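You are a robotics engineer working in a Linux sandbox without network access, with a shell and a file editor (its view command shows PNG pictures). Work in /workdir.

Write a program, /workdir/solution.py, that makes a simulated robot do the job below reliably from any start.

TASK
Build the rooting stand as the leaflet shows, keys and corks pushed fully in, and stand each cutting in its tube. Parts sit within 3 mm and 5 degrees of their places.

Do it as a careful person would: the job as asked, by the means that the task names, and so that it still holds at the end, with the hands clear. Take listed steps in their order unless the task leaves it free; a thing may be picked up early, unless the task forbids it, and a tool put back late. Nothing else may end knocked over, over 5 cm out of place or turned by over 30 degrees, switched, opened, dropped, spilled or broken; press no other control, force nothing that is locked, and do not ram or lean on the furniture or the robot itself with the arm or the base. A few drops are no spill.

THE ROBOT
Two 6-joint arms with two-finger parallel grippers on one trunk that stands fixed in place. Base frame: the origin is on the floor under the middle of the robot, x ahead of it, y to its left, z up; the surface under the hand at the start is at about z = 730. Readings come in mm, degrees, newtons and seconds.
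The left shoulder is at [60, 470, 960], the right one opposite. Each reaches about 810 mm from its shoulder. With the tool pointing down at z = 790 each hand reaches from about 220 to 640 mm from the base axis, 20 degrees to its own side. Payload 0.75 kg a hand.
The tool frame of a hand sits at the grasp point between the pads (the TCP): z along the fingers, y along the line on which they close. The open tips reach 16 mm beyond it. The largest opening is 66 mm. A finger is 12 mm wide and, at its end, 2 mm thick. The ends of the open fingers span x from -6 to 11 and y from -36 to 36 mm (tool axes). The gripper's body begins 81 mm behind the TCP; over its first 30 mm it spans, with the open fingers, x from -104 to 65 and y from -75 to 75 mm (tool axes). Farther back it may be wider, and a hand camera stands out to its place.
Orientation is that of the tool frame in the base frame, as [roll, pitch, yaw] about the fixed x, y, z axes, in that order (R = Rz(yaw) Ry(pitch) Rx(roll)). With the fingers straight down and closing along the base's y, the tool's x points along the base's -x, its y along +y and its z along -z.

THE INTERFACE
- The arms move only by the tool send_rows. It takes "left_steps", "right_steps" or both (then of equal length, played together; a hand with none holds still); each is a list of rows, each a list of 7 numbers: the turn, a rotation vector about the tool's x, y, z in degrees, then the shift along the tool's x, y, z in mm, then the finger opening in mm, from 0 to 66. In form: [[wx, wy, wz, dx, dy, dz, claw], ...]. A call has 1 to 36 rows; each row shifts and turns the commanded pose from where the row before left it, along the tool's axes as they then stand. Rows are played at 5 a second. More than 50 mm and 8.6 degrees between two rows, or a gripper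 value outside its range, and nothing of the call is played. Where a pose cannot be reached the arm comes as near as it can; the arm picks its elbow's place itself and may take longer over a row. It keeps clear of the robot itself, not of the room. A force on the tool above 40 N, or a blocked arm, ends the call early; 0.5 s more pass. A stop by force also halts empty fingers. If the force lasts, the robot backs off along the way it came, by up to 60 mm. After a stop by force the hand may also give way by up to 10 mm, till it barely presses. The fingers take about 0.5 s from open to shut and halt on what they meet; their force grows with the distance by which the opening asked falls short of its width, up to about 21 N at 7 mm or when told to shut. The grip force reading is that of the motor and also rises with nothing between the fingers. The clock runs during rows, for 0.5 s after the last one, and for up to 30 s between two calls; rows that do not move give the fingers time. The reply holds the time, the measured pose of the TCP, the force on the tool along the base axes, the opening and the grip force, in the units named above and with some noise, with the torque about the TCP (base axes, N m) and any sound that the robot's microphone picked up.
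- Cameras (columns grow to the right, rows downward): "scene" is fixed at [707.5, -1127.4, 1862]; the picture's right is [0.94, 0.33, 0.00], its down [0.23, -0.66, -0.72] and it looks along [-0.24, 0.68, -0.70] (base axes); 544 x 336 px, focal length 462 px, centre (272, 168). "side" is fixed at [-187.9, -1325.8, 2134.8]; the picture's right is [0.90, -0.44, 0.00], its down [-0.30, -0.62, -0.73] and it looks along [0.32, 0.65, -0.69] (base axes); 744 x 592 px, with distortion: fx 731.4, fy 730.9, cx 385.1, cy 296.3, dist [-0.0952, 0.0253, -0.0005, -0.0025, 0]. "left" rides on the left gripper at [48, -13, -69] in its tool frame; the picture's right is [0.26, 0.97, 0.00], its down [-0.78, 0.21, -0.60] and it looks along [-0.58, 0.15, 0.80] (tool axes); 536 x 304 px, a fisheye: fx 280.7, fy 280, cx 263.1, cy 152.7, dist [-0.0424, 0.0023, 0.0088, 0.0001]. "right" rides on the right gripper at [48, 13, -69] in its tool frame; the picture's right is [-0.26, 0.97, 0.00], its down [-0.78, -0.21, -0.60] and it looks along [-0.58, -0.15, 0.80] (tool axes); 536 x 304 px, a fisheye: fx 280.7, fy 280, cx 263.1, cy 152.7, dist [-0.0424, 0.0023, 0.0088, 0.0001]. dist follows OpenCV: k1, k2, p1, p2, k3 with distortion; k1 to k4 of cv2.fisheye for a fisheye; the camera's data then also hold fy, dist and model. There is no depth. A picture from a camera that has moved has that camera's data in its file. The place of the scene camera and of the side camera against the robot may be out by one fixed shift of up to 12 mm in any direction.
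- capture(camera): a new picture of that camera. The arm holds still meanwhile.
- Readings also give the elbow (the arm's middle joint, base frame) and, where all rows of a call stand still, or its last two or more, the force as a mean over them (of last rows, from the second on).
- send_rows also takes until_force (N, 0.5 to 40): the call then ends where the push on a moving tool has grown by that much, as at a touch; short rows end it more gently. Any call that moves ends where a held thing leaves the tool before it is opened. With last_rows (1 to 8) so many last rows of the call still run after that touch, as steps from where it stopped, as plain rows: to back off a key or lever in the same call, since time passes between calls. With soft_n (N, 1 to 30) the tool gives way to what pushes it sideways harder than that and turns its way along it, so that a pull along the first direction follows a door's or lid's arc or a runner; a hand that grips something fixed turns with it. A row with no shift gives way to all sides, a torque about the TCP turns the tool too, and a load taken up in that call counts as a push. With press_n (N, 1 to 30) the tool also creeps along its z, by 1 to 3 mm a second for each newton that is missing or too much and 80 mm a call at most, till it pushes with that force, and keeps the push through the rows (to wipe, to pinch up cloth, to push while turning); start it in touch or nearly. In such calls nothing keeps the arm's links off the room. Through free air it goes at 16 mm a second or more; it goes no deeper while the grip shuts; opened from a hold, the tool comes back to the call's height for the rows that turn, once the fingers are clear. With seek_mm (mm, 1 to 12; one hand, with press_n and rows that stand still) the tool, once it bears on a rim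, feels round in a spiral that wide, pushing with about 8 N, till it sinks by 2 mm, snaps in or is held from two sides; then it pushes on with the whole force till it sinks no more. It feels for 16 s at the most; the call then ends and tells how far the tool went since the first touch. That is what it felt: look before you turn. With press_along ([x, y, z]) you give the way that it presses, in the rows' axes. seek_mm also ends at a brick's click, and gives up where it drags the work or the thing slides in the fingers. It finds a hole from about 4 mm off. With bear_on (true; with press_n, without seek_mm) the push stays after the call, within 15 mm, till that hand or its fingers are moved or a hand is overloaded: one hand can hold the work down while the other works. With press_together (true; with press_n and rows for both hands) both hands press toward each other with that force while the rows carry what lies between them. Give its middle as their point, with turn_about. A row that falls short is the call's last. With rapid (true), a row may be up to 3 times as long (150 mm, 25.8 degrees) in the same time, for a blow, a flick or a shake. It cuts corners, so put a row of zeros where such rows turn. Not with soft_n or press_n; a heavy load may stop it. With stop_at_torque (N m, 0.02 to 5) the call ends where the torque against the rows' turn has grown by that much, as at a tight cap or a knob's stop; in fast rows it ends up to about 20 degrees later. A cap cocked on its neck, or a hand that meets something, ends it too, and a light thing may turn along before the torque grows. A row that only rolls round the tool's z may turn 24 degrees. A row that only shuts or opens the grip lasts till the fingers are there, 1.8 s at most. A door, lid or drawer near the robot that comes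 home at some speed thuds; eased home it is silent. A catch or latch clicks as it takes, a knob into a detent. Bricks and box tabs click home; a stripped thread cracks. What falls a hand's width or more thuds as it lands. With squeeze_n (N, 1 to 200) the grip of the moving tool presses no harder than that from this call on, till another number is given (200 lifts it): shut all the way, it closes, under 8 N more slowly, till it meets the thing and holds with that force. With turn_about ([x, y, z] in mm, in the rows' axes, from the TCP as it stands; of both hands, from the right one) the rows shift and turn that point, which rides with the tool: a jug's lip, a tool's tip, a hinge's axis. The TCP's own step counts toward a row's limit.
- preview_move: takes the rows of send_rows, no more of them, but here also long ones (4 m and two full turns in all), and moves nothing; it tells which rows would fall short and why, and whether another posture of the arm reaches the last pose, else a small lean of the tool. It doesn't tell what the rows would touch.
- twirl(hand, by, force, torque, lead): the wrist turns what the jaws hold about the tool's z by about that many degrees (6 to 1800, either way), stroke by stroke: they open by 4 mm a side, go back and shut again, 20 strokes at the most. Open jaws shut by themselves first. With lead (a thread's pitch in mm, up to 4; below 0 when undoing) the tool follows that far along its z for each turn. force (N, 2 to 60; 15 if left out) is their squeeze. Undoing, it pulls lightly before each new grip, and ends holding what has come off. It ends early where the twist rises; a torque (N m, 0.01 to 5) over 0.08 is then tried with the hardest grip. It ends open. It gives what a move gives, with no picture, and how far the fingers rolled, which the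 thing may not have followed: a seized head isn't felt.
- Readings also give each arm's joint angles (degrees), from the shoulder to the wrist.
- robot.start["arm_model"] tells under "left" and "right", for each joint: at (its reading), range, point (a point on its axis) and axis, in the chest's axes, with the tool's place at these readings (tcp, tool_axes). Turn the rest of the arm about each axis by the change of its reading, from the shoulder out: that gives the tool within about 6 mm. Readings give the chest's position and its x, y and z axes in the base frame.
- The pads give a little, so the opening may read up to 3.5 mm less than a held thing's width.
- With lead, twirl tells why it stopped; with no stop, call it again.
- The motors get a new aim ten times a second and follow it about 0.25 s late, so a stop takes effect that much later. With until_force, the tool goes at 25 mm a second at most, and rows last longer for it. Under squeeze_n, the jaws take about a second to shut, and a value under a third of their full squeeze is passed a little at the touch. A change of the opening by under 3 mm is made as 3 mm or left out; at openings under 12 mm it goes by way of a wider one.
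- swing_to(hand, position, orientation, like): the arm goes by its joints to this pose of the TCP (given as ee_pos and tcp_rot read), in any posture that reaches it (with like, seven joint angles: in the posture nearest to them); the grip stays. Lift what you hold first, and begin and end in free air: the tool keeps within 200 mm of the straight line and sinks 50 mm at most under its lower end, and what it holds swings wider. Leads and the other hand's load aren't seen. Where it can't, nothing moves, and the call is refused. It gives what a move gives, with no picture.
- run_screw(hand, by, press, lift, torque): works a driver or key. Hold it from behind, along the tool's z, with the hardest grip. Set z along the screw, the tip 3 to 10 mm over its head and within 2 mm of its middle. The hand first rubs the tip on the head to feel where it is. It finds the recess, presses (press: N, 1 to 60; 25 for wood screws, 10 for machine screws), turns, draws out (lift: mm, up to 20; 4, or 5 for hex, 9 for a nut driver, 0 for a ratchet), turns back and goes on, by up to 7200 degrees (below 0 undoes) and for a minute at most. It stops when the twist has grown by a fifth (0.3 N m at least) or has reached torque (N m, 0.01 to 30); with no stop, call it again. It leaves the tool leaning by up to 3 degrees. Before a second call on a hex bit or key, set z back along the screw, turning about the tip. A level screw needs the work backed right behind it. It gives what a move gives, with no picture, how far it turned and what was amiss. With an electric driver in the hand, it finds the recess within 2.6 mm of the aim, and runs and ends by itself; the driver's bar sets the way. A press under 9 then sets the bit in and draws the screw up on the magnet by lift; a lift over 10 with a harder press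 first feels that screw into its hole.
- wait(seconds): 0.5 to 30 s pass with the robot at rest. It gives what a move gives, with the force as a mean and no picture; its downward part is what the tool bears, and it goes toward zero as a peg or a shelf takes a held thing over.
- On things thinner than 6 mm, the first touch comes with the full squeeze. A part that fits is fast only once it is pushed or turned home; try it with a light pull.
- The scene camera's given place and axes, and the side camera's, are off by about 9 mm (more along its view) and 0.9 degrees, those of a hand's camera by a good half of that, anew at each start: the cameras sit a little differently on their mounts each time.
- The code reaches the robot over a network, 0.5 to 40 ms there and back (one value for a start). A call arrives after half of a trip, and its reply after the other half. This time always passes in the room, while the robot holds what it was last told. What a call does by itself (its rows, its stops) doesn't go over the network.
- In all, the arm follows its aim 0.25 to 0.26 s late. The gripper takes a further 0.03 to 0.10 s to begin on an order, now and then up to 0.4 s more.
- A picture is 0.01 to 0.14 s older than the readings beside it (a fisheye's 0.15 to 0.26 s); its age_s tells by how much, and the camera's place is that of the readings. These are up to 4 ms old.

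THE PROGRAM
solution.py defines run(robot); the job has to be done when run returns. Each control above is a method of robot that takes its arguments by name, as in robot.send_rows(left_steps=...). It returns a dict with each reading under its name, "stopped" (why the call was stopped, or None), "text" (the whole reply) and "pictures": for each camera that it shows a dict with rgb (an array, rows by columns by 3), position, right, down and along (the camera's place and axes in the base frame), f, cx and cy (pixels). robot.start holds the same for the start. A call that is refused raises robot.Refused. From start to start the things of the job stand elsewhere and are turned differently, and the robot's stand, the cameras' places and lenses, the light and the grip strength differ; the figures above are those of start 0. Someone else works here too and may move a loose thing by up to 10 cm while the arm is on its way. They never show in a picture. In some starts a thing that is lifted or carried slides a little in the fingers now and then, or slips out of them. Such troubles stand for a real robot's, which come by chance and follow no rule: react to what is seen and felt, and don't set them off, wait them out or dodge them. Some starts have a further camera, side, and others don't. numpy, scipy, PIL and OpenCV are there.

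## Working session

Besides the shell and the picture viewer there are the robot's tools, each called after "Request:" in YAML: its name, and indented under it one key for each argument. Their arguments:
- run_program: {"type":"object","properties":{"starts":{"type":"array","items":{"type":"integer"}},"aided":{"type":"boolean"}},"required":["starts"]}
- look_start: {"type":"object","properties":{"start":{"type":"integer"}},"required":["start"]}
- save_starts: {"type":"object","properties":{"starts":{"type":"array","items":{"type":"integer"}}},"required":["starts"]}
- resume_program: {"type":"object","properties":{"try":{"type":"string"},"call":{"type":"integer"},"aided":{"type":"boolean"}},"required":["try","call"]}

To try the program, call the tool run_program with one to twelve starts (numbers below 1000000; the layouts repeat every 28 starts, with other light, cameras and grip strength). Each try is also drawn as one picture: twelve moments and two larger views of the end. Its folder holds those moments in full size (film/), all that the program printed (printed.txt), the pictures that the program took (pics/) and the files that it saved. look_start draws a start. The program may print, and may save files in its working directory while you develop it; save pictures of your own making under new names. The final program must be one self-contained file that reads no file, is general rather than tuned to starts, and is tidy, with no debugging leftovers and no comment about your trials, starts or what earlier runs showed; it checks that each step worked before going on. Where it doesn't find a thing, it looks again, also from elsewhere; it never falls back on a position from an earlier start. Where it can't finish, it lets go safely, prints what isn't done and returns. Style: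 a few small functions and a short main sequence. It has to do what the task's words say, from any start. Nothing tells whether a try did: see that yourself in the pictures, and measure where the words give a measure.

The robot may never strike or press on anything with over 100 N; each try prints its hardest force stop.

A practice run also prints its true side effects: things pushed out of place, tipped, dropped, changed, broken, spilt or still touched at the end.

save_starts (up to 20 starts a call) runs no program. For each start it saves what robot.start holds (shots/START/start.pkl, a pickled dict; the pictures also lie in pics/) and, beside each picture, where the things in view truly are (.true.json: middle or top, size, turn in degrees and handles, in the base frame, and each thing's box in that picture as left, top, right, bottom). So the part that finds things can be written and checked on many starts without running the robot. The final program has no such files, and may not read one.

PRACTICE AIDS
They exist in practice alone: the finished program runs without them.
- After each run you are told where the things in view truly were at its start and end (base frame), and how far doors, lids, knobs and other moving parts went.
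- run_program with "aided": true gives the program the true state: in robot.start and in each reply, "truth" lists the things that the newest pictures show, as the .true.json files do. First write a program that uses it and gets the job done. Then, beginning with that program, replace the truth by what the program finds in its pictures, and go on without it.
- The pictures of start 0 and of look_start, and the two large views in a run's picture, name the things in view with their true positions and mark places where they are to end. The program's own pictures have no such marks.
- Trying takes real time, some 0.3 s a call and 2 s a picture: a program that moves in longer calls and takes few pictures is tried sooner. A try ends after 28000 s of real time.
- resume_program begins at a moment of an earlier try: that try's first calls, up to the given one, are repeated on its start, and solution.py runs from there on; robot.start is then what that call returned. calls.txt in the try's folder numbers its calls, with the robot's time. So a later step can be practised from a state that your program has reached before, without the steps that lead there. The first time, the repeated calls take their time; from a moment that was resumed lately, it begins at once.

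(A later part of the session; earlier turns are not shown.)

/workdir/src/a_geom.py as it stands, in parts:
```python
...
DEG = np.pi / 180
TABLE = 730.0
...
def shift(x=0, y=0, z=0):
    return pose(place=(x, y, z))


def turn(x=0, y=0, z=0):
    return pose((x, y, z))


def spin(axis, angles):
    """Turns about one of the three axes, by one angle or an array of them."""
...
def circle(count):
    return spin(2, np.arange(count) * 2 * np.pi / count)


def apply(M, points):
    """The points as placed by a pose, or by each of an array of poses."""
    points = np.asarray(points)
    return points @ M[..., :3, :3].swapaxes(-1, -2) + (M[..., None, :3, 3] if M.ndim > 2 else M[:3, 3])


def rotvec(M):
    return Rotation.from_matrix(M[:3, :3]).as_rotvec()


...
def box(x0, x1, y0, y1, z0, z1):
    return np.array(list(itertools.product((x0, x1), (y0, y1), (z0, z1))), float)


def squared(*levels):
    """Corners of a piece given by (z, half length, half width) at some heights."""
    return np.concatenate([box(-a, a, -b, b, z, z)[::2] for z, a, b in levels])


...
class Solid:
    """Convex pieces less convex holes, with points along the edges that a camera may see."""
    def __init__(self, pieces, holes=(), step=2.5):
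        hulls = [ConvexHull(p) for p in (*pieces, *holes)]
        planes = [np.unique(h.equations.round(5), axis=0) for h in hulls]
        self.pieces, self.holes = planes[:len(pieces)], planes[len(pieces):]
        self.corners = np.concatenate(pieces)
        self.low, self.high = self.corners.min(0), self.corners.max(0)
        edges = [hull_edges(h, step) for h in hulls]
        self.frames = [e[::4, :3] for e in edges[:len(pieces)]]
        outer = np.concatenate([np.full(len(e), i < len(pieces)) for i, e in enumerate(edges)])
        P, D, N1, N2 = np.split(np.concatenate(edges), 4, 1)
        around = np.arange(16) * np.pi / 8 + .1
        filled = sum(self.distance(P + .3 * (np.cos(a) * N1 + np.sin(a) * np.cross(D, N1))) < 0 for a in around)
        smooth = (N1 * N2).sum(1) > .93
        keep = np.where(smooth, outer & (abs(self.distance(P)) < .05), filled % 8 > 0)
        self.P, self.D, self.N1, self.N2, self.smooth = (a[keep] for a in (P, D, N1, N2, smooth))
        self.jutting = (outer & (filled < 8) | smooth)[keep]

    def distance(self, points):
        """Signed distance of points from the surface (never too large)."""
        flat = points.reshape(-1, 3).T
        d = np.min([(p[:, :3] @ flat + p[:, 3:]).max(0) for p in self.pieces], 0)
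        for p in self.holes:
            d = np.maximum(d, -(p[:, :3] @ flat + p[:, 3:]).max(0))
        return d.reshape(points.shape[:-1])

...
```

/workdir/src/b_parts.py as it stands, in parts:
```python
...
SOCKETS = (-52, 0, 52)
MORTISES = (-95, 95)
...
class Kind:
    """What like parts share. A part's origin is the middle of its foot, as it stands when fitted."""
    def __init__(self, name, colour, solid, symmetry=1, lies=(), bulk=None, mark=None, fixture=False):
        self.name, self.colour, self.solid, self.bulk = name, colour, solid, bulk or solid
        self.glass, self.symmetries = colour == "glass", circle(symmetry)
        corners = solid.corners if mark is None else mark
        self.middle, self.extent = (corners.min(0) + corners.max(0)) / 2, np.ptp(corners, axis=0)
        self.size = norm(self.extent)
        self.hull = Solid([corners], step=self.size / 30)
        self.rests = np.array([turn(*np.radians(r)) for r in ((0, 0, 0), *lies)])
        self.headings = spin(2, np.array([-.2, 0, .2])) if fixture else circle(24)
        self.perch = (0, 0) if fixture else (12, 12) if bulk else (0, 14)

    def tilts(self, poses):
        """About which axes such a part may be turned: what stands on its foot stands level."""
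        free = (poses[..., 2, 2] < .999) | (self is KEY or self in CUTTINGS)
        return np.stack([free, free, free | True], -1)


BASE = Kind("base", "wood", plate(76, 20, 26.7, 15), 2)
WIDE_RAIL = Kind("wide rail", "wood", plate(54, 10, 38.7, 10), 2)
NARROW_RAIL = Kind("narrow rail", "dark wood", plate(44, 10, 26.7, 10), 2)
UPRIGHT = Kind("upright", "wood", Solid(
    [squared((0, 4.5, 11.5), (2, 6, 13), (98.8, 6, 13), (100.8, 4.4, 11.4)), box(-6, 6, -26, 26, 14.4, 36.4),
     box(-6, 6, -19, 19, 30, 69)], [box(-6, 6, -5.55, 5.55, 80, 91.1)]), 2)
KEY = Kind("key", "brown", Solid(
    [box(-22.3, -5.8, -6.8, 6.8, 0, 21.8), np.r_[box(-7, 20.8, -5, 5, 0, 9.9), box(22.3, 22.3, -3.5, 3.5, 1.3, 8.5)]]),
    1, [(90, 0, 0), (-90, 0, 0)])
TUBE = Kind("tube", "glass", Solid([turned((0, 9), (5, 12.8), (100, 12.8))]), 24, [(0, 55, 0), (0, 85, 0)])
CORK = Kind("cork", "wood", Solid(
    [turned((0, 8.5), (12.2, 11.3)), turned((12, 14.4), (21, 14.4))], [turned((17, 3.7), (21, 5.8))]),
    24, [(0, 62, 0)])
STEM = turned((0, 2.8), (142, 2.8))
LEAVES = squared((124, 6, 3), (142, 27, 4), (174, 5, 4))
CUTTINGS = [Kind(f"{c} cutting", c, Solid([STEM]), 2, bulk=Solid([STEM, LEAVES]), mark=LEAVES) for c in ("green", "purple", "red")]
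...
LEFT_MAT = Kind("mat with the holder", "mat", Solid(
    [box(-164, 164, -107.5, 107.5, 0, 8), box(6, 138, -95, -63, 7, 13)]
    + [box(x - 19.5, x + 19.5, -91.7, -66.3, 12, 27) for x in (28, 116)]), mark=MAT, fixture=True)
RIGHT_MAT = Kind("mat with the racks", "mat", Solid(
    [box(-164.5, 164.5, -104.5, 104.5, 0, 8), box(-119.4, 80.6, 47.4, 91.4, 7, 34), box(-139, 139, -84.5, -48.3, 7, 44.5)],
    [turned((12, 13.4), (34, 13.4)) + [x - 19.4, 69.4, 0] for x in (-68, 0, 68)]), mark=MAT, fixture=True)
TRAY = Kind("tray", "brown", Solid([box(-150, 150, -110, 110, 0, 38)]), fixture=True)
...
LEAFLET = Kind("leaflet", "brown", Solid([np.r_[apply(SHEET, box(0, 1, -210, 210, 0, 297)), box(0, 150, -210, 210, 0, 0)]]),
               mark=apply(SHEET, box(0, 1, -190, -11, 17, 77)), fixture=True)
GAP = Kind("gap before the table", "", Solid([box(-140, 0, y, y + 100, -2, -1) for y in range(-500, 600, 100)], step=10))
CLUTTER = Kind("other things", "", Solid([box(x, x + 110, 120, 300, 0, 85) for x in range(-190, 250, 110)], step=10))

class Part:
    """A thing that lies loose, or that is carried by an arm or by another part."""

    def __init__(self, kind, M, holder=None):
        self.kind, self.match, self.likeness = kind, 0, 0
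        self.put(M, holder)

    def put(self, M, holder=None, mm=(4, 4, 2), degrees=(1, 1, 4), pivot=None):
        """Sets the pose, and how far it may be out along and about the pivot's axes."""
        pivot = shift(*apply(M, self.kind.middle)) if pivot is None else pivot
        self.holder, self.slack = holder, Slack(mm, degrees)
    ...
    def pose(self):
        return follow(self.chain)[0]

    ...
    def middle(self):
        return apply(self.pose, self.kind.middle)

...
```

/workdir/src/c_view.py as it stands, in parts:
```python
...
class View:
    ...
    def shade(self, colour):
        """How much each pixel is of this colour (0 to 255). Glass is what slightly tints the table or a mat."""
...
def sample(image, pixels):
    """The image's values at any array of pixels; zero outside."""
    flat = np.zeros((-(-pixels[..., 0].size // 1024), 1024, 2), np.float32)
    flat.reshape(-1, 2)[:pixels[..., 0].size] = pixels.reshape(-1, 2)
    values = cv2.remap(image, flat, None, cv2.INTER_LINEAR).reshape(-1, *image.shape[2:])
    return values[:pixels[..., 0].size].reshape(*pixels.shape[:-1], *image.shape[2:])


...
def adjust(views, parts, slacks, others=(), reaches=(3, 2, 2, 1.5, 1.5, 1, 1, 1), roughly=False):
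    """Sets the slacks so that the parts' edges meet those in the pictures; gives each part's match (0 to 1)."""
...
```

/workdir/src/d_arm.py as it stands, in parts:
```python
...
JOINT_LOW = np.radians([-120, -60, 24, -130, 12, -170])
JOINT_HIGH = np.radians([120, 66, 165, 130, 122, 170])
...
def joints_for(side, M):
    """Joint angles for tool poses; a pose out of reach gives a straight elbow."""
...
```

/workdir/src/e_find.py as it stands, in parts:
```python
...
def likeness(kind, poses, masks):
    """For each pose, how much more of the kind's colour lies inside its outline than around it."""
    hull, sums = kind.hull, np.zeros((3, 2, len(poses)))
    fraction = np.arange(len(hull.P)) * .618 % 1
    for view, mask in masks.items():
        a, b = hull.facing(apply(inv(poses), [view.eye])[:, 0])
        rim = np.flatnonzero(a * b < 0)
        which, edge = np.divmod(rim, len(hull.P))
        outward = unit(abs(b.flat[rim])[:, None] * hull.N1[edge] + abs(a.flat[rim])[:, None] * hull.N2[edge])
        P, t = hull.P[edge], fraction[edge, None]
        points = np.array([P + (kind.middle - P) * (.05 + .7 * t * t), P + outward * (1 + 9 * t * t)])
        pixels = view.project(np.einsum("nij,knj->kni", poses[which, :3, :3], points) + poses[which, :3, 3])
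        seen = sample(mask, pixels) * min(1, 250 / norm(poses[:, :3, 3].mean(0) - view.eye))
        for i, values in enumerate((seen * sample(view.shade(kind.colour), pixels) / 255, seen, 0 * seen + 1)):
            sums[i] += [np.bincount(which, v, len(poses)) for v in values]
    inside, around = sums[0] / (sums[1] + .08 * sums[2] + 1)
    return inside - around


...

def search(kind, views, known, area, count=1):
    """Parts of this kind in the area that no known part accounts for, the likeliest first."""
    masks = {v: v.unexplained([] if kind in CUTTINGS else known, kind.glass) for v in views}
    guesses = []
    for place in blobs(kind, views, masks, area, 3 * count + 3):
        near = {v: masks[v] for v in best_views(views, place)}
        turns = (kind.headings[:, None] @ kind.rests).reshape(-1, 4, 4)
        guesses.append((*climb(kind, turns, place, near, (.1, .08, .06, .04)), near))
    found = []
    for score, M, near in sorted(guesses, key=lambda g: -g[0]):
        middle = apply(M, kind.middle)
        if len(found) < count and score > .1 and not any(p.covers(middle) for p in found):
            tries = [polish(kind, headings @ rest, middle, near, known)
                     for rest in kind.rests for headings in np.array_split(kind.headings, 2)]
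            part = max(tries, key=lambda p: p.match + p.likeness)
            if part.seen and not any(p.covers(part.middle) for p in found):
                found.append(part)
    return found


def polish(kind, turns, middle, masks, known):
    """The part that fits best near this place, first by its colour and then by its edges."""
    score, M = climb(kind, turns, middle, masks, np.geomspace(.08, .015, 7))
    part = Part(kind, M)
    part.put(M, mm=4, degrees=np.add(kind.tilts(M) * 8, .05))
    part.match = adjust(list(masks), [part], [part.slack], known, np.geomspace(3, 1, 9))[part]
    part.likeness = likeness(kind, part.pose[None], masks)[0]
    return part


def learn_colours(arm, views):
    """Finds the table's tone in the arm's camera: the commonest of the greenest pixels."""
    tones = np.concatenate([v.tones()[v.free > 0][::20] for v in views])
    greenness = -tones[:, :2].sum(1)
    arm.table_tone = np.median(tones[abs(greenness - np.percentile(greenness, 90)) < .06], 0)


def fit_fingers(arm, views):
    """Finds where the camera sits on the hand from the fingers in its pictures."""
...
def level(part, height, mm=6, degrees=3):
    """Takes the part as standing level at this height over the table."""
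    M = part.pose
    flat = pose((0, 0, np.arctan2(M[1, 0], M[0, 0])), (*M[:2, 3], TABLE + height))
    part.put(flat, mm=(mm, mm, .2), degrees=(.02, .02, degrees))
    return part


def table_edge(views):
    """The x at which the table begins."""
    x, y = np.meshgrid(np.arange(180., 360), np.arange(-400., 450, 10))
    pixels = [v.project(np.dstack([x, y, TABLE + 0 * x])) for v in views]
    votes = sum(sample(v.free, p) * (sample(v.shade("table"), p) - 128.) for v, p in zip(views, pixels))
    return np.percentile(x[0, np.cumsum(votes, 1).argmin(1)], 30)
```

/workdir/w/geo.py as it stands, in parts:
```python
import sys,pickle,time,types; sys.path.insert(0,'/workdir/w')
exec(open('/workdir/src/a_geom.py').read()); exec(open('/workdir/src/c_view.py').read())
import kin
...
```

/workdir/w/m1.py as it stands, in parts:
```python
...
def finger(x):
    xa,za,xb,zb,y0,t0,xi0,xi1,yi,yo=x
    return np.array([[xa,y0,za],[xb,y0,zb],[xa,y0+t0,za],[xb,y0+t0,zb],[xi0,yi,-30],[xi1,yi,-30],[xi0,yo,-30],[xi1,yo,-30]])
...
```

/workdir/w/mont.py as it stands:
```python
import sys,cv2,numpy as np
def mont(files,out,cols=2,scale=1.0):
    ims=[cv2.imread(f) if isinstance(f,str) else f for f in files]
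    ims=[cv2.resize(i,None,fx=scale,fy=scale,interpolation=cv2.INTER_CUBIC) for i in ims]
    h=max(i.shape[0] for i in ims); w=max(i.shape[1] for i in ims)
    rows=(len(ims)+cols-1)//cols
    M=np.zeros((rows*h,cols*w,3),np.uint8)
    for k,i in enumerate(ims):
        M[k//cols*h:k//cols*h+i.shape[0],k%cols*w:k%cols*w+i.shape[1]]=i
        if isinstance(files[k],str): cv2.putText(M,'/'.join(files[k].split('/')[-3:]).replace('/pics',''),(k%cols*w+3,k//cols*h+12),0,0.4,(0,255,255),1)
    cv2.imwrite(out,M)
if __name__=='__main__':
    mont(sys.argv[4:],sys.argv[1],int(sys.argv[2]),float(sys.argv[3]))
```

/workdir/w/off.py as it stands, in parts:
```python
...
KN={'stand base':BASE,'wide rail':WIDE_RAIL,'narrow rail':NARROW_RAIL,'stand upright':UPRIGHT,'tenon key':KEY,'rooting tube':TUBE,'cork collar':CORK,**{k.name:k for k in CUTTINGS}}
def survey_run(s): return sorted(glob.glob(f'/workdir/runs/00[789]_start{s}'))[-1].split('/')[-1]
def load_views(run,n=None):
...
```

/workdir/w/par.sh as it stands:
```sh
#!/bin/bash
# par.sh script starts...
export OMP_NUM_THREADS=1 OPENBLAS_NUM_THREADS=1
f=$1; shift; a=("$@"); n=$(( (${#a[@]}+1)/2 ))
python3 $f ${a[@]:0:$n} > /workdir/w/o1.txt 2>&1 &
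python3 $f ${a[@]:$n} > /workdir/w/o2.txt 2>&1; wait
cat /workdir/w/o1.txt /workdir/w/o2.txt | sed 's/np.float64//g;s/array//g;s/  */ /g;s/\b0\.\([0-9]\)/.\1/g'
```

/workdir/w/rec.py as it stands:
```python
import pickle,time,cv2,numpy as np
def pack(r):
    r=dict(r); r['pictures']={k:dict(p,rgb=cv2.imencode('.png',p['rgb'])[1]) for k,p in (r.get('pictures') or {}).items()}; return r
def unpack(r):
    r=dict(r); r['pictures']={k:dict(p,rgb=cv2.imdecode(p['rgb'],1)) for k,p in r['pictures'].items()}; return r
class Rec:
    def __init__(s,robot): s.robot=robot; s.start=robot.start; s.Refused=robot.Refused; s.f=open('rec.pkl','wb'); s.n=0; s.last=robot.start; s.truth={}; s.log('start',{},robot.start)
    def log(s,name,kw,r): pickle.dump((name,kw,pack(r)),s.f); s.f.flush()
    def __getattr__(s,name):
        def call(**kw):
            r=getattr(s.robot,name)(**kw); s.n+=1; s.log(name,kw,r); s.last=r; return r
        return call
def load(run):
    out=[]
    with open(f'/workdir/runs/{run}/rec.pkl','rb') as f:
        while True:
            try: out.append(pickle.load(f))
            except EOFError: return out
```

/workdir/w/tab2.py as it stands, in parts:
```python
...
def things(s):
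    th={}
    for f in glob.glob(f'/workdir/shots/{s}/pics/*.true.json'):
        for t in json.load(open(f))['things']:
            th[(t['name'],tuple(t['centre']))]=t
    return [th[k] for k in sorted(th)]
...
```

```bash
cd /workdir; python3 - <<'E'
s=open('/workdir/src/a_geom.py').read()
s=s.replace("        self.frames = [","        self.piece_middle = np.concatenate([h.points.mean(0) + 0 * e[:, :3] for h, e in zip(hulls, edges)])\n        self.frames = [")
s=s.replace("        self.jutting = (outer","        self.piece_middle = self.piece_middle[keep]\n        self.jutting = (outer")
open('/workdir/src/a_geom.py','w').write(s)
s=open('/workdir/src/b_parts.py').read()
s=s.replace("Solid([corners], step=self.size / 30)","bulk or Solid([corners], step=self.size / 30)").replace("| (self is KEY or self in CUTTINGS)","| (self is KEY)")
s=s.replace("LEAVES = squared((124, 6, 3), (142, 27, 4), (174, 5, 4))","LEAVES = squared((126, 4, 1), (142, 24, 2), (172, 4, 2))")
open('/workdir/src/b_parts.py','w').write(s)
s=open('/workdir/src/e_find.py').read()
s=s.replace("(kind.middle - P)","(hull.piece_middle[edge] - P)").replace('(sample(v.shade("table"), p) - 128.)','(sample(np.maximum(v.shade("table"), v.shade("grey")), p) - 128.)')
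s=s.replace("np.add(kind.tilts(M) * 8, .05)","kind.tilts(M) * 8 + (2 if kind in CUTTINGS else .05)")
s+='''

def calibrate(arms, views):
    """Finds the joints' offsets and the cameras' places from the large flat things, and gives those things."""
    for arm in arms:
        own = [v for v in views if v.arm is arm]
        learn_colours(arm, own)
        fit_fingers(arm, own)
    slacks = [s for arm in arms for s in (*arm.offsets, arm.mount[1])]
    parts = [level(search(BASE, views, [], (280, 680, -160, 260), sure=False)[0], 0, 15, 6)]
    adjust(views, parts, slacks + [parts[0].slack], reaches=np.geomspace(20, 3, 15), roughly=True)
    adjust(views, parts, slacks + [parts[0].slack], reaches=np.geomspace(4, 1.5, 9))
    y = parts[0].middle[1]
    for kind, height, area in ((WIDE_RAIL, 8, (300, 680, y + 60, 560)), (NARROW_RAIL, 8, (300, 680, y + 60, 560)),
                               (LEFT_MAT, 0, (300, 680, y + 60, 560)), (RIGHT_MAT, 0, (300, 680, -440, y - 60))):
        parts.append(level(search(kind, views, parts, area, sure=False)[0], height))
    slacks += [p.slack for p in parts]
    adjust(views, parts, slacks, reaches=np.geomspace(10, 3, 6), roughly=True)
    adjust(views, parts, slacks, reaches=np.geomspace(4, 1.5, 9))
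    adjust(views, parts, slacks + [v.hand_slack for v in views], reaches=(1.5, 1, 1, 1, 1, 1))
    return parts
'''
s=s.replace("area, count=1):","area, count=1, sure=True):").replace("if part.seen and not","if (part.seen or not sure) and not")
open('/workdir/src/e_find.py','w').write(s)
E
cat > w/f2.py <<'E'
exec(open('/workdir/w/off.py').read())
def tilt(p): return np.arccos(np.clip(p.pose[2,2],-1,1))/DEG
for s in map(int,sys.argv[1:]):
    arms,views,truth=load_views(survey_run(s)); t0=time.time()
    parts=calibrate(list(arms.values()),views); t1=time.time(); m=adjust(views,parts,[parts[0].slack],reaches=(1,)); 
    d=parts[0].middle-[t for t in truth if t['name']=='stand base'][0]['centre']
    for t in truth: t['centre']=list(t['centre']+d)
    out=f'{s:2d} {min(m.values()):.2f} {d.round()[:2]}'; yl,yr=parts[3].middle[1],parts[4].middle[1]
    parts+=search(UPRIGHT,views,parts[:3],(300,700,yl-130,yl),2)
    for k,ar in((LEAFLET,(620,850,-300,200)),(TRAY,(300,700,-650,-300))): parts+=search(k,views,parts,ar,sure=False)
    edge=table_edge(views); out+=f' {edge:.0f}'; n0=len(parts); parts+=[Part(GAP,shift(edge,0,TABLE)),Part(CLUTTER,parts[3].pose)]
    for k,n in(*[(k,1) for k in CUTTINGS],(KEY,2),(CORK,3),(TUBE,3)): parts+=search(k,views,parts,(edge,780,yl-260,yl+115) if k is KEY else (edge,780,yr-160,yl-100),count=n)
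    for t in truth:
        k=KN[t['name']]; c=lambda p: apply(p.pose,(k.bulk.low+k.bulk.high)/2)
        p=min([p for p in parts if p.kind is k],key=lambda p:norm(c(p)-t['centre']),default=None); e=norm((c(p)-t['centre'])[:2]) if p else 99
        if e>6 or abs(tilt(p)-t['tilt'])>6 or k in CUTTINGS and abs((rotvec(p.pose)[2]/DEG-t['yaw']+90)%180-90)>15: out+=f" {t['name'][-4:]}{np.array(t['centre']).round()}t{t['tilt']}"+(f"={p.likeness*100:.0f}+{p.match*100:.0f}:{e:.0f}/{tilt(p):.0f}/{rotvec(p.pose)[2]/DEG%180:.0f}" if e<50 else 'MISS')
    print(out,round(t1-t0),round(time.time()-t1))
    pickle.dump(dict(cal={h:[x.x for x in(*a.offsets,a.mount[1])] for h,a in arms.items()},hs=[v.hand_slack.x for v in views],parts=[(p.kind.name,p.pose) for p in parts[:n0]],small=[(p.kind.name,p.pose) for p in parts[n0:]]),open(f'w/cal_{s}.pkl','wb'))
E
timeout 570 w/par.sh w/f2.py $(seq 0 2 27)
```

```text
 0 .74 [ 1. -2.] 238 14 30
 2 .71 [ 9. -11.] 247 key[273. 224. 746.]t16=39+75:6/16/165 key[335. 304. 749.]t0=43+79:7/1/82 rail[479. 393. 743.]t0=60+70:7/0/179 llar[ 263. -240. 742.]t62=42+60:9/62/75 15 32
 4 .74 [ 4. -0.] 290 tube[418. 3. 756.]t74=47+69:3/85/83 16 31
 6 .73 [-5. 2.] 232 ting[ 331. -168. 829.]t2=31+78:2/2/132 15 32
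 8 .68 [ 8. -1.] 294 tube[ 708. -218. 767.]t56=32+70:3/65/154 ting[ 395. -318. 829.]t2=28+76:1/2/118 14 31
10 .73 [3. 2.] 289 13 27
12 .66 [ 4. -6.] 291 ting[ 408. -323. 829.]t2=24+76:2/2/162 13 27
14 .67 [-5. 0.] 331 tube[511. -99. 757.]t72=42+67:25/91/112 14 32
16 .73 [ 1. -2.] 237 tube[ 633. -137. 769.]t53=46+73:1/61/26 ting[ 327. -208. 829.]t2=27+73:3/2/168 16 33
18 .72 [ 2. -2.] 288 15 35
20 .71 [-1. -3.] 236 15 31
22 .71 [ 2. -1.] 239 14 28
24 .69 [ 1. -2.] 238 13 27
26 .67 [-1. -1.] 236 13 27
```

```bash
cd /workdir
(timeout 560 w/par.sh w/f2.py $(seq 1 2 27) > w/o3.txt &) 
python3 - <<'E'
s=open('/workdir/src/b_parts.py').read()
s=s.replace('''

class Part:''','''
# Where a part may be pinched: the point, the axis along which the fingers close, and the width there.
PINCHES = {
    BASE: [((x, 25.7, 17), 1, 24.6) for x in SOCKETS] + [((26, 0, 17), 0, 25.2)],
    UPRIGHT: [((0, 0, 58), 0, 12), ((0, 0, 58), 1, 38)],
    WIDE_RAIL: [((0, 0, 7), 1, 54)],
    NARROW_RAIL: [((0, 0, 7), 1, 44)],
    KEY: [((-14, 0, 14), 1, 13.6), ((-14, 0, 18), 0, 16.5)],
    TUBE: [((0, 0, 89), 1, 25.6), ((0, 0, 65), 1, 25.6)],
    CORK: [((0, 0, 16.5), 1, 28.8)],
    **{kind: [((0, 0, 117), 0, 5.6), ((0, 0, 117), 1, 5.6)] for kind in CUTTINGS}}


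class Part:''')
open('/workdir/src/b_parts.py','w').write(s)
E
cat > src/f_plan.py <<'E'


# ---------------------------------------------------------------- planning

PAD = shift(4.5, 0, 8)
BODY = ([(0, y, -97, 18) for y in (-62, -31, 0, 31, 62)] + [(48, y, -85, 21) for y in (-12, 12)]
        + [(-40, 0, -110, 28), (-70, 0, -112, 28), (-94, 0, -118, 28), (0, 0, -135, 42), (0, 0, -200, 42)])
PLATFORM = Part(Kind("robot", "", Solid([box(-100, 200, -600, 600, -50, 105)], step=50)), shift(z=TABLE))


def finger_spheres():
    """Rows of (x, y, z, radius) that fill one shut finger."""
    rows = []
    for z in (12, 8, 3, -3, -10, -19, -30, -44, -60, -76):
        x0, x1, y0, y1 = (np.interp(z, (-56, -31, 13), v) for v in ((-27, -16, -.5), (29, 18, 9.6), (3.4, 3.4, -.6), (27, 20.5, .2)))
        r = (y1 - y0) / 2
        rows += [(x, y0 + r, z, r) for x in np.linspace(x0 + r, x1 - r, 3)]
    return np.array(rows)


HAND = np.r_[finger_spheres(), finger_spheres() * [1, -1, 1, 1], BODY]
HAND_OPENS = np.outer(np.sign(HAND[:, 1]) * (HAND[:, 2] > -80), [0, .5, 0])


def clearance(centres, radii, obstacles):
    """How far each set of spheres keeps from the table and the obstacles, up to 30 mm."""
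    gaps = np.minimum(centres[..., 2] - TABLE, 30 + radii).ravel()
    for part in obstacles:
        bulk, local = part.kind.bulk, apply(inv(part.pose), centres.reshape(-1, 3))
        near = np.maximum(bulk.low - local, local - bulk.high).max(1) < gaps
        if near.any():
            gaps[near] = np.minimum(gaps[near], bulk.distance(local[near]))
    return gaps.reshape(centres.shape[:-1]) - radii


def hand_room(poses, openings, obstacles):
    """The hand's clearance in each pose; the thin fingertips may come closer than the rest."""
    centres = apply(poses, HAND[:, :3] + np.multiply.outer(openings, HAND_OPENS))
    return (clearance(centres, HAND[:, 3], obstacles) + np.interp(HAND[:, 2], (-80, -20, 12), (-6, 0, 4))).min(-1)


def part_room(kind, poses, obstacles):
    points = np.concatenate(kind.bulk.frames)
    return clearance(apply(poses, points[::1 + len(points) // 60]), 0, obstacles).min(-1)


def joint_room(side, poses):
    """How many degrees the joints keep from their limits."""
    joints = joints_for(side, poses)
    return np.minimum(joints - JOINT_LOW, JOINT_HIGH - joints).min(-1) / DEG


def comfort(side, poses, openings, ways, obstacles):
    """How well the hand can work at each pose, also when shifted by each way and when drawn back (0 if it can't)."""
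    stations = np.array([poses, poses @ shift(z=-35), *(shift(*way) @ poses for way in ways)])
    joints = joints_for(side, stations)
    ease = joint_room(side, stations).min(0) * (np.ptp(joints, axis=0).max(-1) < 60 * DEG)
    room, fit = np.zeros(len(poses)), ease > 0
    if fit.any():
        room[fit] = np.min([hand_room(M[fit], openings[fit], obstacles) for M in stations[:2]], 0)
    lean, camera_up = np.arccos(np.clip(-poses[:, 2, 2], -1, 1)), poses[:, 2, 0]
    return (np.clip(ease / 14, 0, 1) ** .5 * np.clip(room / 10, 0, 1) * np.exp(-lean ** 2 / 2)
            * np.interp(camera_up, (-1, -.2), (.3, 1)))


def grasps(kind):
    """The tool's poses in a part's frame at which it can be pinched, with the widths and the openings before."""
    leans = (spin(1, np.arange(36) * 10 * DEG)[:, None] @ circle(2)).reshape(-1, 4, 4) @ inv(PAD)
    closing = (turn(z=np.pi / 2), np.eye(4), turn(x=np.pi / 2))
    rows = [(shift(*point) @ closing[axis] @ leans, np.full(72, width), np.full(72, min(width + gap, 66)))
            for point, axis, width in PINCHES[kind] for gap in (10, 20)]
    return [np.concatenate(column) for column in zip(*rows)]


def best_by_grasp(side, kind, places, ways, obstacles):
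    """For each grasp, the comfort at the best of these places (or their like turns), and that place."""
    tools, _, openings = grasps(kind)
    places = (np.array(places)[:, None] @ kind.symmetries).reshape(-1, 4, 4)
    values = comfort(side, (places[:, None] @ tools).reshape(-1, 4, 4), np.tile(openings, len(places)), ways, obstacles)
    values = values.reshape(len(places), -1)
    return values.max(0), places[values.argmax(0)]
E
cat > w/p1.py <<'E'
exec(open('/workdir/w/off.py').read())
K={k.name:k for k in(*KN.values(),LEFT_MAT,RIGHT_MAT,LEAFLET,TRAY,GAP,CLUTTER)}
def scene(s):
    c=pickle.load(open(f'/workdir/w/cal_{s}.pkl','rb')); return [Part(K[n],M) for n,M in c['parts']+c['small']]+[PLATFORM]
def steps(order=(0,1,2)):
    up=np.array([0,0,1.])
    S=[(UPRIGHT,shift(x,0,5.6),up*35) for x in MORTISES]+[(WIDE_RAIL,shift(z=42),up*85),(NARROW_RAIL,shift(z=74.6),up*52)]
    S+=[(KEY,turn(z=a)@shift(-95.2,0,86),np.array([-45*np.cos(a),0,0])) for a in(0,np.pi)]
    S+=[(TUBE,shift(x,0,8),up*97) for x in SOCKETS[::-1]]+[(CORK,shift(x,0,96),up*32) for x in SOCKETS[::-1]]
    return S+[(k,shift(x,0,11)@turn(z=60*DEG),up*126) for k,x in zip(CUTTINGS,SOCKETS[::-1])]
if __name__=='__main__':
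  parts=scene(0); 
  pick={}
  for k in(UPRIGHT,WIDE_RAIL,NARROW_RAIL,KEY,TUBE,CORK,*CUTTINGS):
    side='left' if k in(UPRIGHT,WIDE_RAIL,NARROW_RAIL,KEY) else 'right'
    p=[p for p in parts if p.kind is k and p.pose[2,2]>.95][0]; pick[k]=best_by_grasp(side,k,[p.pose],[(0,0,50)],parts)[0]
  print({k.name:round(v.max(),2) for k,v in pick.items()})
  for x,y in((340,20),(380,-20),(380,20),(380,60),(420,20),(460,20)):
    for yaw in map(int,sys.argv[1:]):
        B=shift(x,y,TABLE)@turn(z=yaw*DEG); obs=[p for p in parts if p.kind in(LEFT_MAT,RIGHT_MAT,LEAFLET,PLATFORM.kind)]+[Part(BASE,B)]; out=[]
        for k,G,w in steps():
            side='left' if k in(UPRIGHT,WIDE_RAIL,NARROW_RAIL,KEY) else 'right'; obs.append(Part(k,B@G))
            v,_=best_by_grasp(side,k,[B@G],[B[:3,:3]@w],obs); i=(v*pick[k]).argmax(); g=grasps(k)[0][i]
            out.append(f"{v[i]*pick[k][i]/pick[k].max()*99:2.0f}/{np.arccos(-g[2,2])/DEG:2.0f}")
        print(x,y,f'{yaw:4d}',' '.join(out))
E
sleep 400; cat w/o3.txt
```

```text
 1 .64 [-4. -1.] 232 ting[ 534. -316. 832.]t2=16+71:2/5/119 18 38
 3 .72 [-2. 7.] 234 ting[ 447. -257. 830.]t1=22+75:7/1/149 19 39
 5 .71 [ 7. -1.] 292 ting[ 394. -318. 829.]t2=29+78:2/2/117 16 33
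 7 .72 [1. 2.] 237 21 35
 9 .69 [3. 1.] 240 ting[ 341. -327. 829.]t2=27+74:1/2/166 17 36
11 .71 [-1. 4.] 284 ting[ 398. -323. 829.]t2=32+79:4/2/120 14 30
13 .72 [2. 7.] 239 14 36
15 .70 [-1. -2.] 236 ting[ 336. -269. 829.]t2=21+75:2/2/85 20 34
17 .68 [2. 1.] 288 14 40
19 .71 [ 1. -2.] 286 ting[ 398. -318. 829.]t2=25+76:1/2/117 17 31
21 .74 [ 2. -1.] 239 20 34
23 .73 [-3. -2.] 234 tube[374. -42. 756.]t74=40+74:19/102/112 15 32
25 .69 [ 3. -1.] 241 tube[ 663. -102. 765.]t59=36+71:4/79/19 llar[ 270. -267. 742.]t62=46+60:6/37/136 14 31
27 .69 [-2. 2.] 235 15 36
```

```bash
cd /workdir; w/par.sh w/p1.py -60 -30 0 30 60 90 | sort -k3,3n -s
```

```text
340 20 -60 99/ 0 64/20 nan/180 9/30 68/10 6/30 99/ 0 99/ 0 89/10 99/ 0 99/ 0 96/10 99/ 0 80/20 64/30
380 -20 -60 99/ 0 25/30 nan/180 12/30 68/10 0/180 99/ 0 99/ 0 89/10 99/ 0 99/ 0 96/ 0 99/ 0 80/20 80/20
380 20 -60 99/ 0 46/20 nan/180 12/30 68/10 0/180 99/ 0 89/10 88/20 99/ 0 96/10 88/10 90/10 80/20 51/40
380 60 -60 99/ 0 67/20 nan/180 30/20 68/10 8/30 88/20 83/20 50/30 96/10 88/20 73/20 65/30 10/40 1/60
420 20 -60 99/ 0 31/30 nan/180 30/20 68/10 0/180 88/20 87/20 67/20 96/10 88/20 86/20 80/20 65/30 33/40
460 20 -60 99/ 0 16/40 nan/180 47/20 68/10 0/180 65/30 75/30 31/30 88/20 78/20 55/30 65/30 11/40 5/50
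340 20 -30 99/ 0 88/20 nan/180 72/20 68/10 7/30 99/ 0 99/ 0 98/ 0 99/ 0 99/ 0 99/ 0 93/10 80/20 80/20
380 -20 -30 99/ 0 30/30 nan/180 72/20 68/10 0/180 99/ 0 99/ 0 99/ 0 99/ 0 99/ 0 99/ 0 93/10 80/20 80/20
380 20 -30 99/ 0 72/20 nan/180 72/20 68/10 2/30 88/20 89/10 86/10 96/10 96/10 96/10 80/20 80/20 80/20
380 60 -30 99/ 0 88/20 nan/180 72/20 68/10 23/20 85/20 88/20 42/20 88/20 88/20 88/20 65/30 65/30 65/30
420 20 -30 99/ 0 36/30 nan/180 72/20 68/10 0/180 88/20 88/20 61/20 88/20 93/10 95/10 73/20 80/20 80/20
460 20 -30 99/ 0 16/40 nan/180 72/20 68/10 0/180 75/30 88/20 46/20 75/20 88/20 88/20 60/30 65/30 65/30
/workdir/w/p1.py:24: RuntimeWarning: invalid value encountered in scalar divide
 out.append(f"{v[i]*pick[k][i]/pick[k].max()*99:2.0f}/{np.arccos(-g[2,2])/DEG:2.0f}")
{'upright': (1.0), 'wide rail': (.0), 'narrow rail': (.48), 'key': (1.0), 'tube': (1.0), 'cork': (1.0), 'green cutting': (1.0), 'purple cutting': (1.0), 'red cutting': (1.0)}
340 20 0 99/ 0 96/10 nan/180 72/20 68/10 44/20 89/10 99/ 0 99/ 0 96/10 99/ 0 99/ 0 63/20 53/20 53/20
380 -20 0 99/ 0 62/30 nan/180 72/20 68/10 0/40 89/10 99/ 0 99/ 0 96/10 99/ 0 99/ 0 63/20 53/20 53/20
380 20 0 99/ 0 82/20 nan/180 72/20 68/10 6/30 88/20 89/10 99/ 0 88/20 96/10 99/ 0 58/20 53/20 53/20
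380 60 0 99/ 0 96/10 nan/180 72/20 68/10 47/20 75/30 88/20 88/20 76/20 88/20 96/10 37/30 43/20 53/20
420 20 0 99/ 0 57/30 nan/180 72/20 68/10 0/180 81/20 88/20 89/10 84/20 93/10 96/10 37/30 53/20 53/20
460 20 0 99/ 0 15/40 nan/180 72/20 68/10 0/180 70/30 88/20 88/20 62/30 88/20 96/10 42/30 36/30 53/20
/workdir/w/p1.py:24: RuntimeWarning: invalid value encountered in scalar divide
 out.append(f"{v[i]*pick[k][i]/pick[k].max()*99:2.0f}/{np.arccos(-g[2,2])/DEG:2.0f}")
{'upright': (1.0), 'wide rail': (.0), 'narrow rail': (.48), 'key': (1.0), 'tube': (1.0), 'cork': (1.0), 'green cutting': (1.0), 'purple cutting': (1.0), 'red cutting': (1.0)}
340 20 30 99/ 0 99/ 0 nan/180 72/20 68/10 68/ 0 88/20 99/ 0 99/ 0 90/10 99/ 0 99/ 0 80/20 80/20 80/20
380 -20 30 96/10 86/10 nan/180 46/20 39/10 21/20 88/20 99/ 0 99/ 0 96/10 99/ 0 99/ 0 80/20 80/20 80/20
380 20 30 99/ 0 96/10 nan/180 72/20 68/10 58/10 88/20 89/10 99/ 0 88/20 96/10 99/ 0 65/30 80/20 80/20
380 60 30 99/ 0 99/ 0 nan/180 72/20 68/10 68/ 0 71/30 88/20 89/10 63/30 88/20 98/ 0 10/40 65/30 80/20
420 20 30 96/10 88/20 nan/180 64/20 63/ 0 25/20 75/30 88/20 99/ 0 63/30 94/10 99/ 0 10/60 77/20 80/20
460 20 30 94/10 83/20 nan/180 35/20 30/10 3/20 53/40 88/20 89/10 49/30 88/20 96/10 7/60 65/30 80/20
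340 20 60 96/10 99/ 0 nan/180 72/20 47/20 68/10 88/20 99/ 0 99/ 0 88/20 99/ 0 99/ 0 9/40 80/20 80/20
380 -20 60 63/20 99/ 0 nan/180 72/20 0/180 68/10 88/20 99/ 0 99/ 0 96/10 99/ 0 99/ 0 16/30 80/20 80/20
380 20 60 88/10 99/ 0 nan/180 72/20 31/20 68/10 79/20 89/10 99/ 0 83/20 96/10 99/ 0 13/60 65/30 80/20
380 60 60 98/ 0 99/ 0 nan/180 72/20 59/10 68/10 67/30 88/20 99/ 0 60/30 88/20 99/ 0 13/60 7/40 80/20
420 20 60 87/20 99/ 0 nan/180 72/20 2/30 68/10 74/30 88/20 99/ 0 63/30 94/10 99/ 0 13/60 13/60 80/20
460 20 60 75/30 96/10 nan/180 50/20 0/180 63/10 55/40 88/20 89/10 44/30 88/20 96/10 13/60 13/60 65/30
340 20 90 88/20 99/ 0 nan/180 72/20 8/30 68/10 88/20 99/ 0 99/ 0 89/10 99/ 0 99/ 0 0/40 0/40 80/20
380 -20 90 52/30 99/ 0 nan/180 72/20 0/180 68/10 89/10 99/ 0 99/ 0 96/10 99/ 0 99/ 0 0/40 18/20 80/20
380 20 90 75/30 99/ 0 nan/180 72/20 3/30 68/10 85/20 89/10 99/ 0 88/20 96/10 99/ 0 0/40 0/40 57/20
380 60 90 89/10 99/ 0 nan/180 72/20 37/20 68/10 71/30 88/20 89/10 63/30 88/20 97/ 0 0/40 0/40 0/40
420 20 90 60/30 99/ 0 nan/180 72/20 0/180 68/10 75/30 88/20 99/ 0 73/20 94/10 99/ 0 0/40 0/40 14/30
460 20 90 31/40 99/ 0 nan/180 72/20 0/180 68/10 62/30 88/20 89/10 55/30 88/20 96/10 1/40 0/40 2/40
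```

```bash
cd /workdir; ls; ls src w; wc -l src/*
```

```text
pics
runs
shots
solution.py
src
start0
w
src:
a_geom.py
b_parts.py
c_view.py
d_arm.py
e_find.py
f_plan.py

w:
__pycache__
a.png
an1.py
an2.py
an3.py
an4.py
an5.py
an6.py
b.png
build.py
c.png
c1.py
c2.py
c3.py
c4.py
cal.pkl
cal_0.pkl
cal_1.pkl
cal_10.pkl
cal_11.pkl
cal_12.pkl
cal_13.pkl
cal_14.pkl
cal_15.pkl
cal_16.pkl
cal_17.pkl
cal_18.pkl
cal_19.pkl
cal_2.pkl
cal_20.pkl
cal_21.pkl
cal_22.pkl
cal_23.pkl
cal_24.pkl
cal_25.pkl
cal_26.pkl
cal_27.pkl
cal_3.pkl
cal_4.pkl
cal_5.pkl
cal_6.pkl
cal_7.pkl
cal_8.pkl
cal_9.pkl
dev.py
f0.py
f1.py
f2.py
fing.py
geo.py
k1.py
k2.py
kin.py
m1.py
m2.py
m3.py
m4.py
m5.py
m6.py
m7.py
mont.py
o1.txt
o2.txt
o3.txt
off.py
p1.py
par.sh
plot.py
rec.py
show.py
sv.py
t1.py
tab.py
tab2.py
v1.py
vis.py
x_survey.py
  180 src/a_geom.py
  123 src/b_parts.py
  159 src/c_view.py
  119 src/d_arm.py
  164 src/e_find.py
   81 src/f_plan.py
  826 total
```

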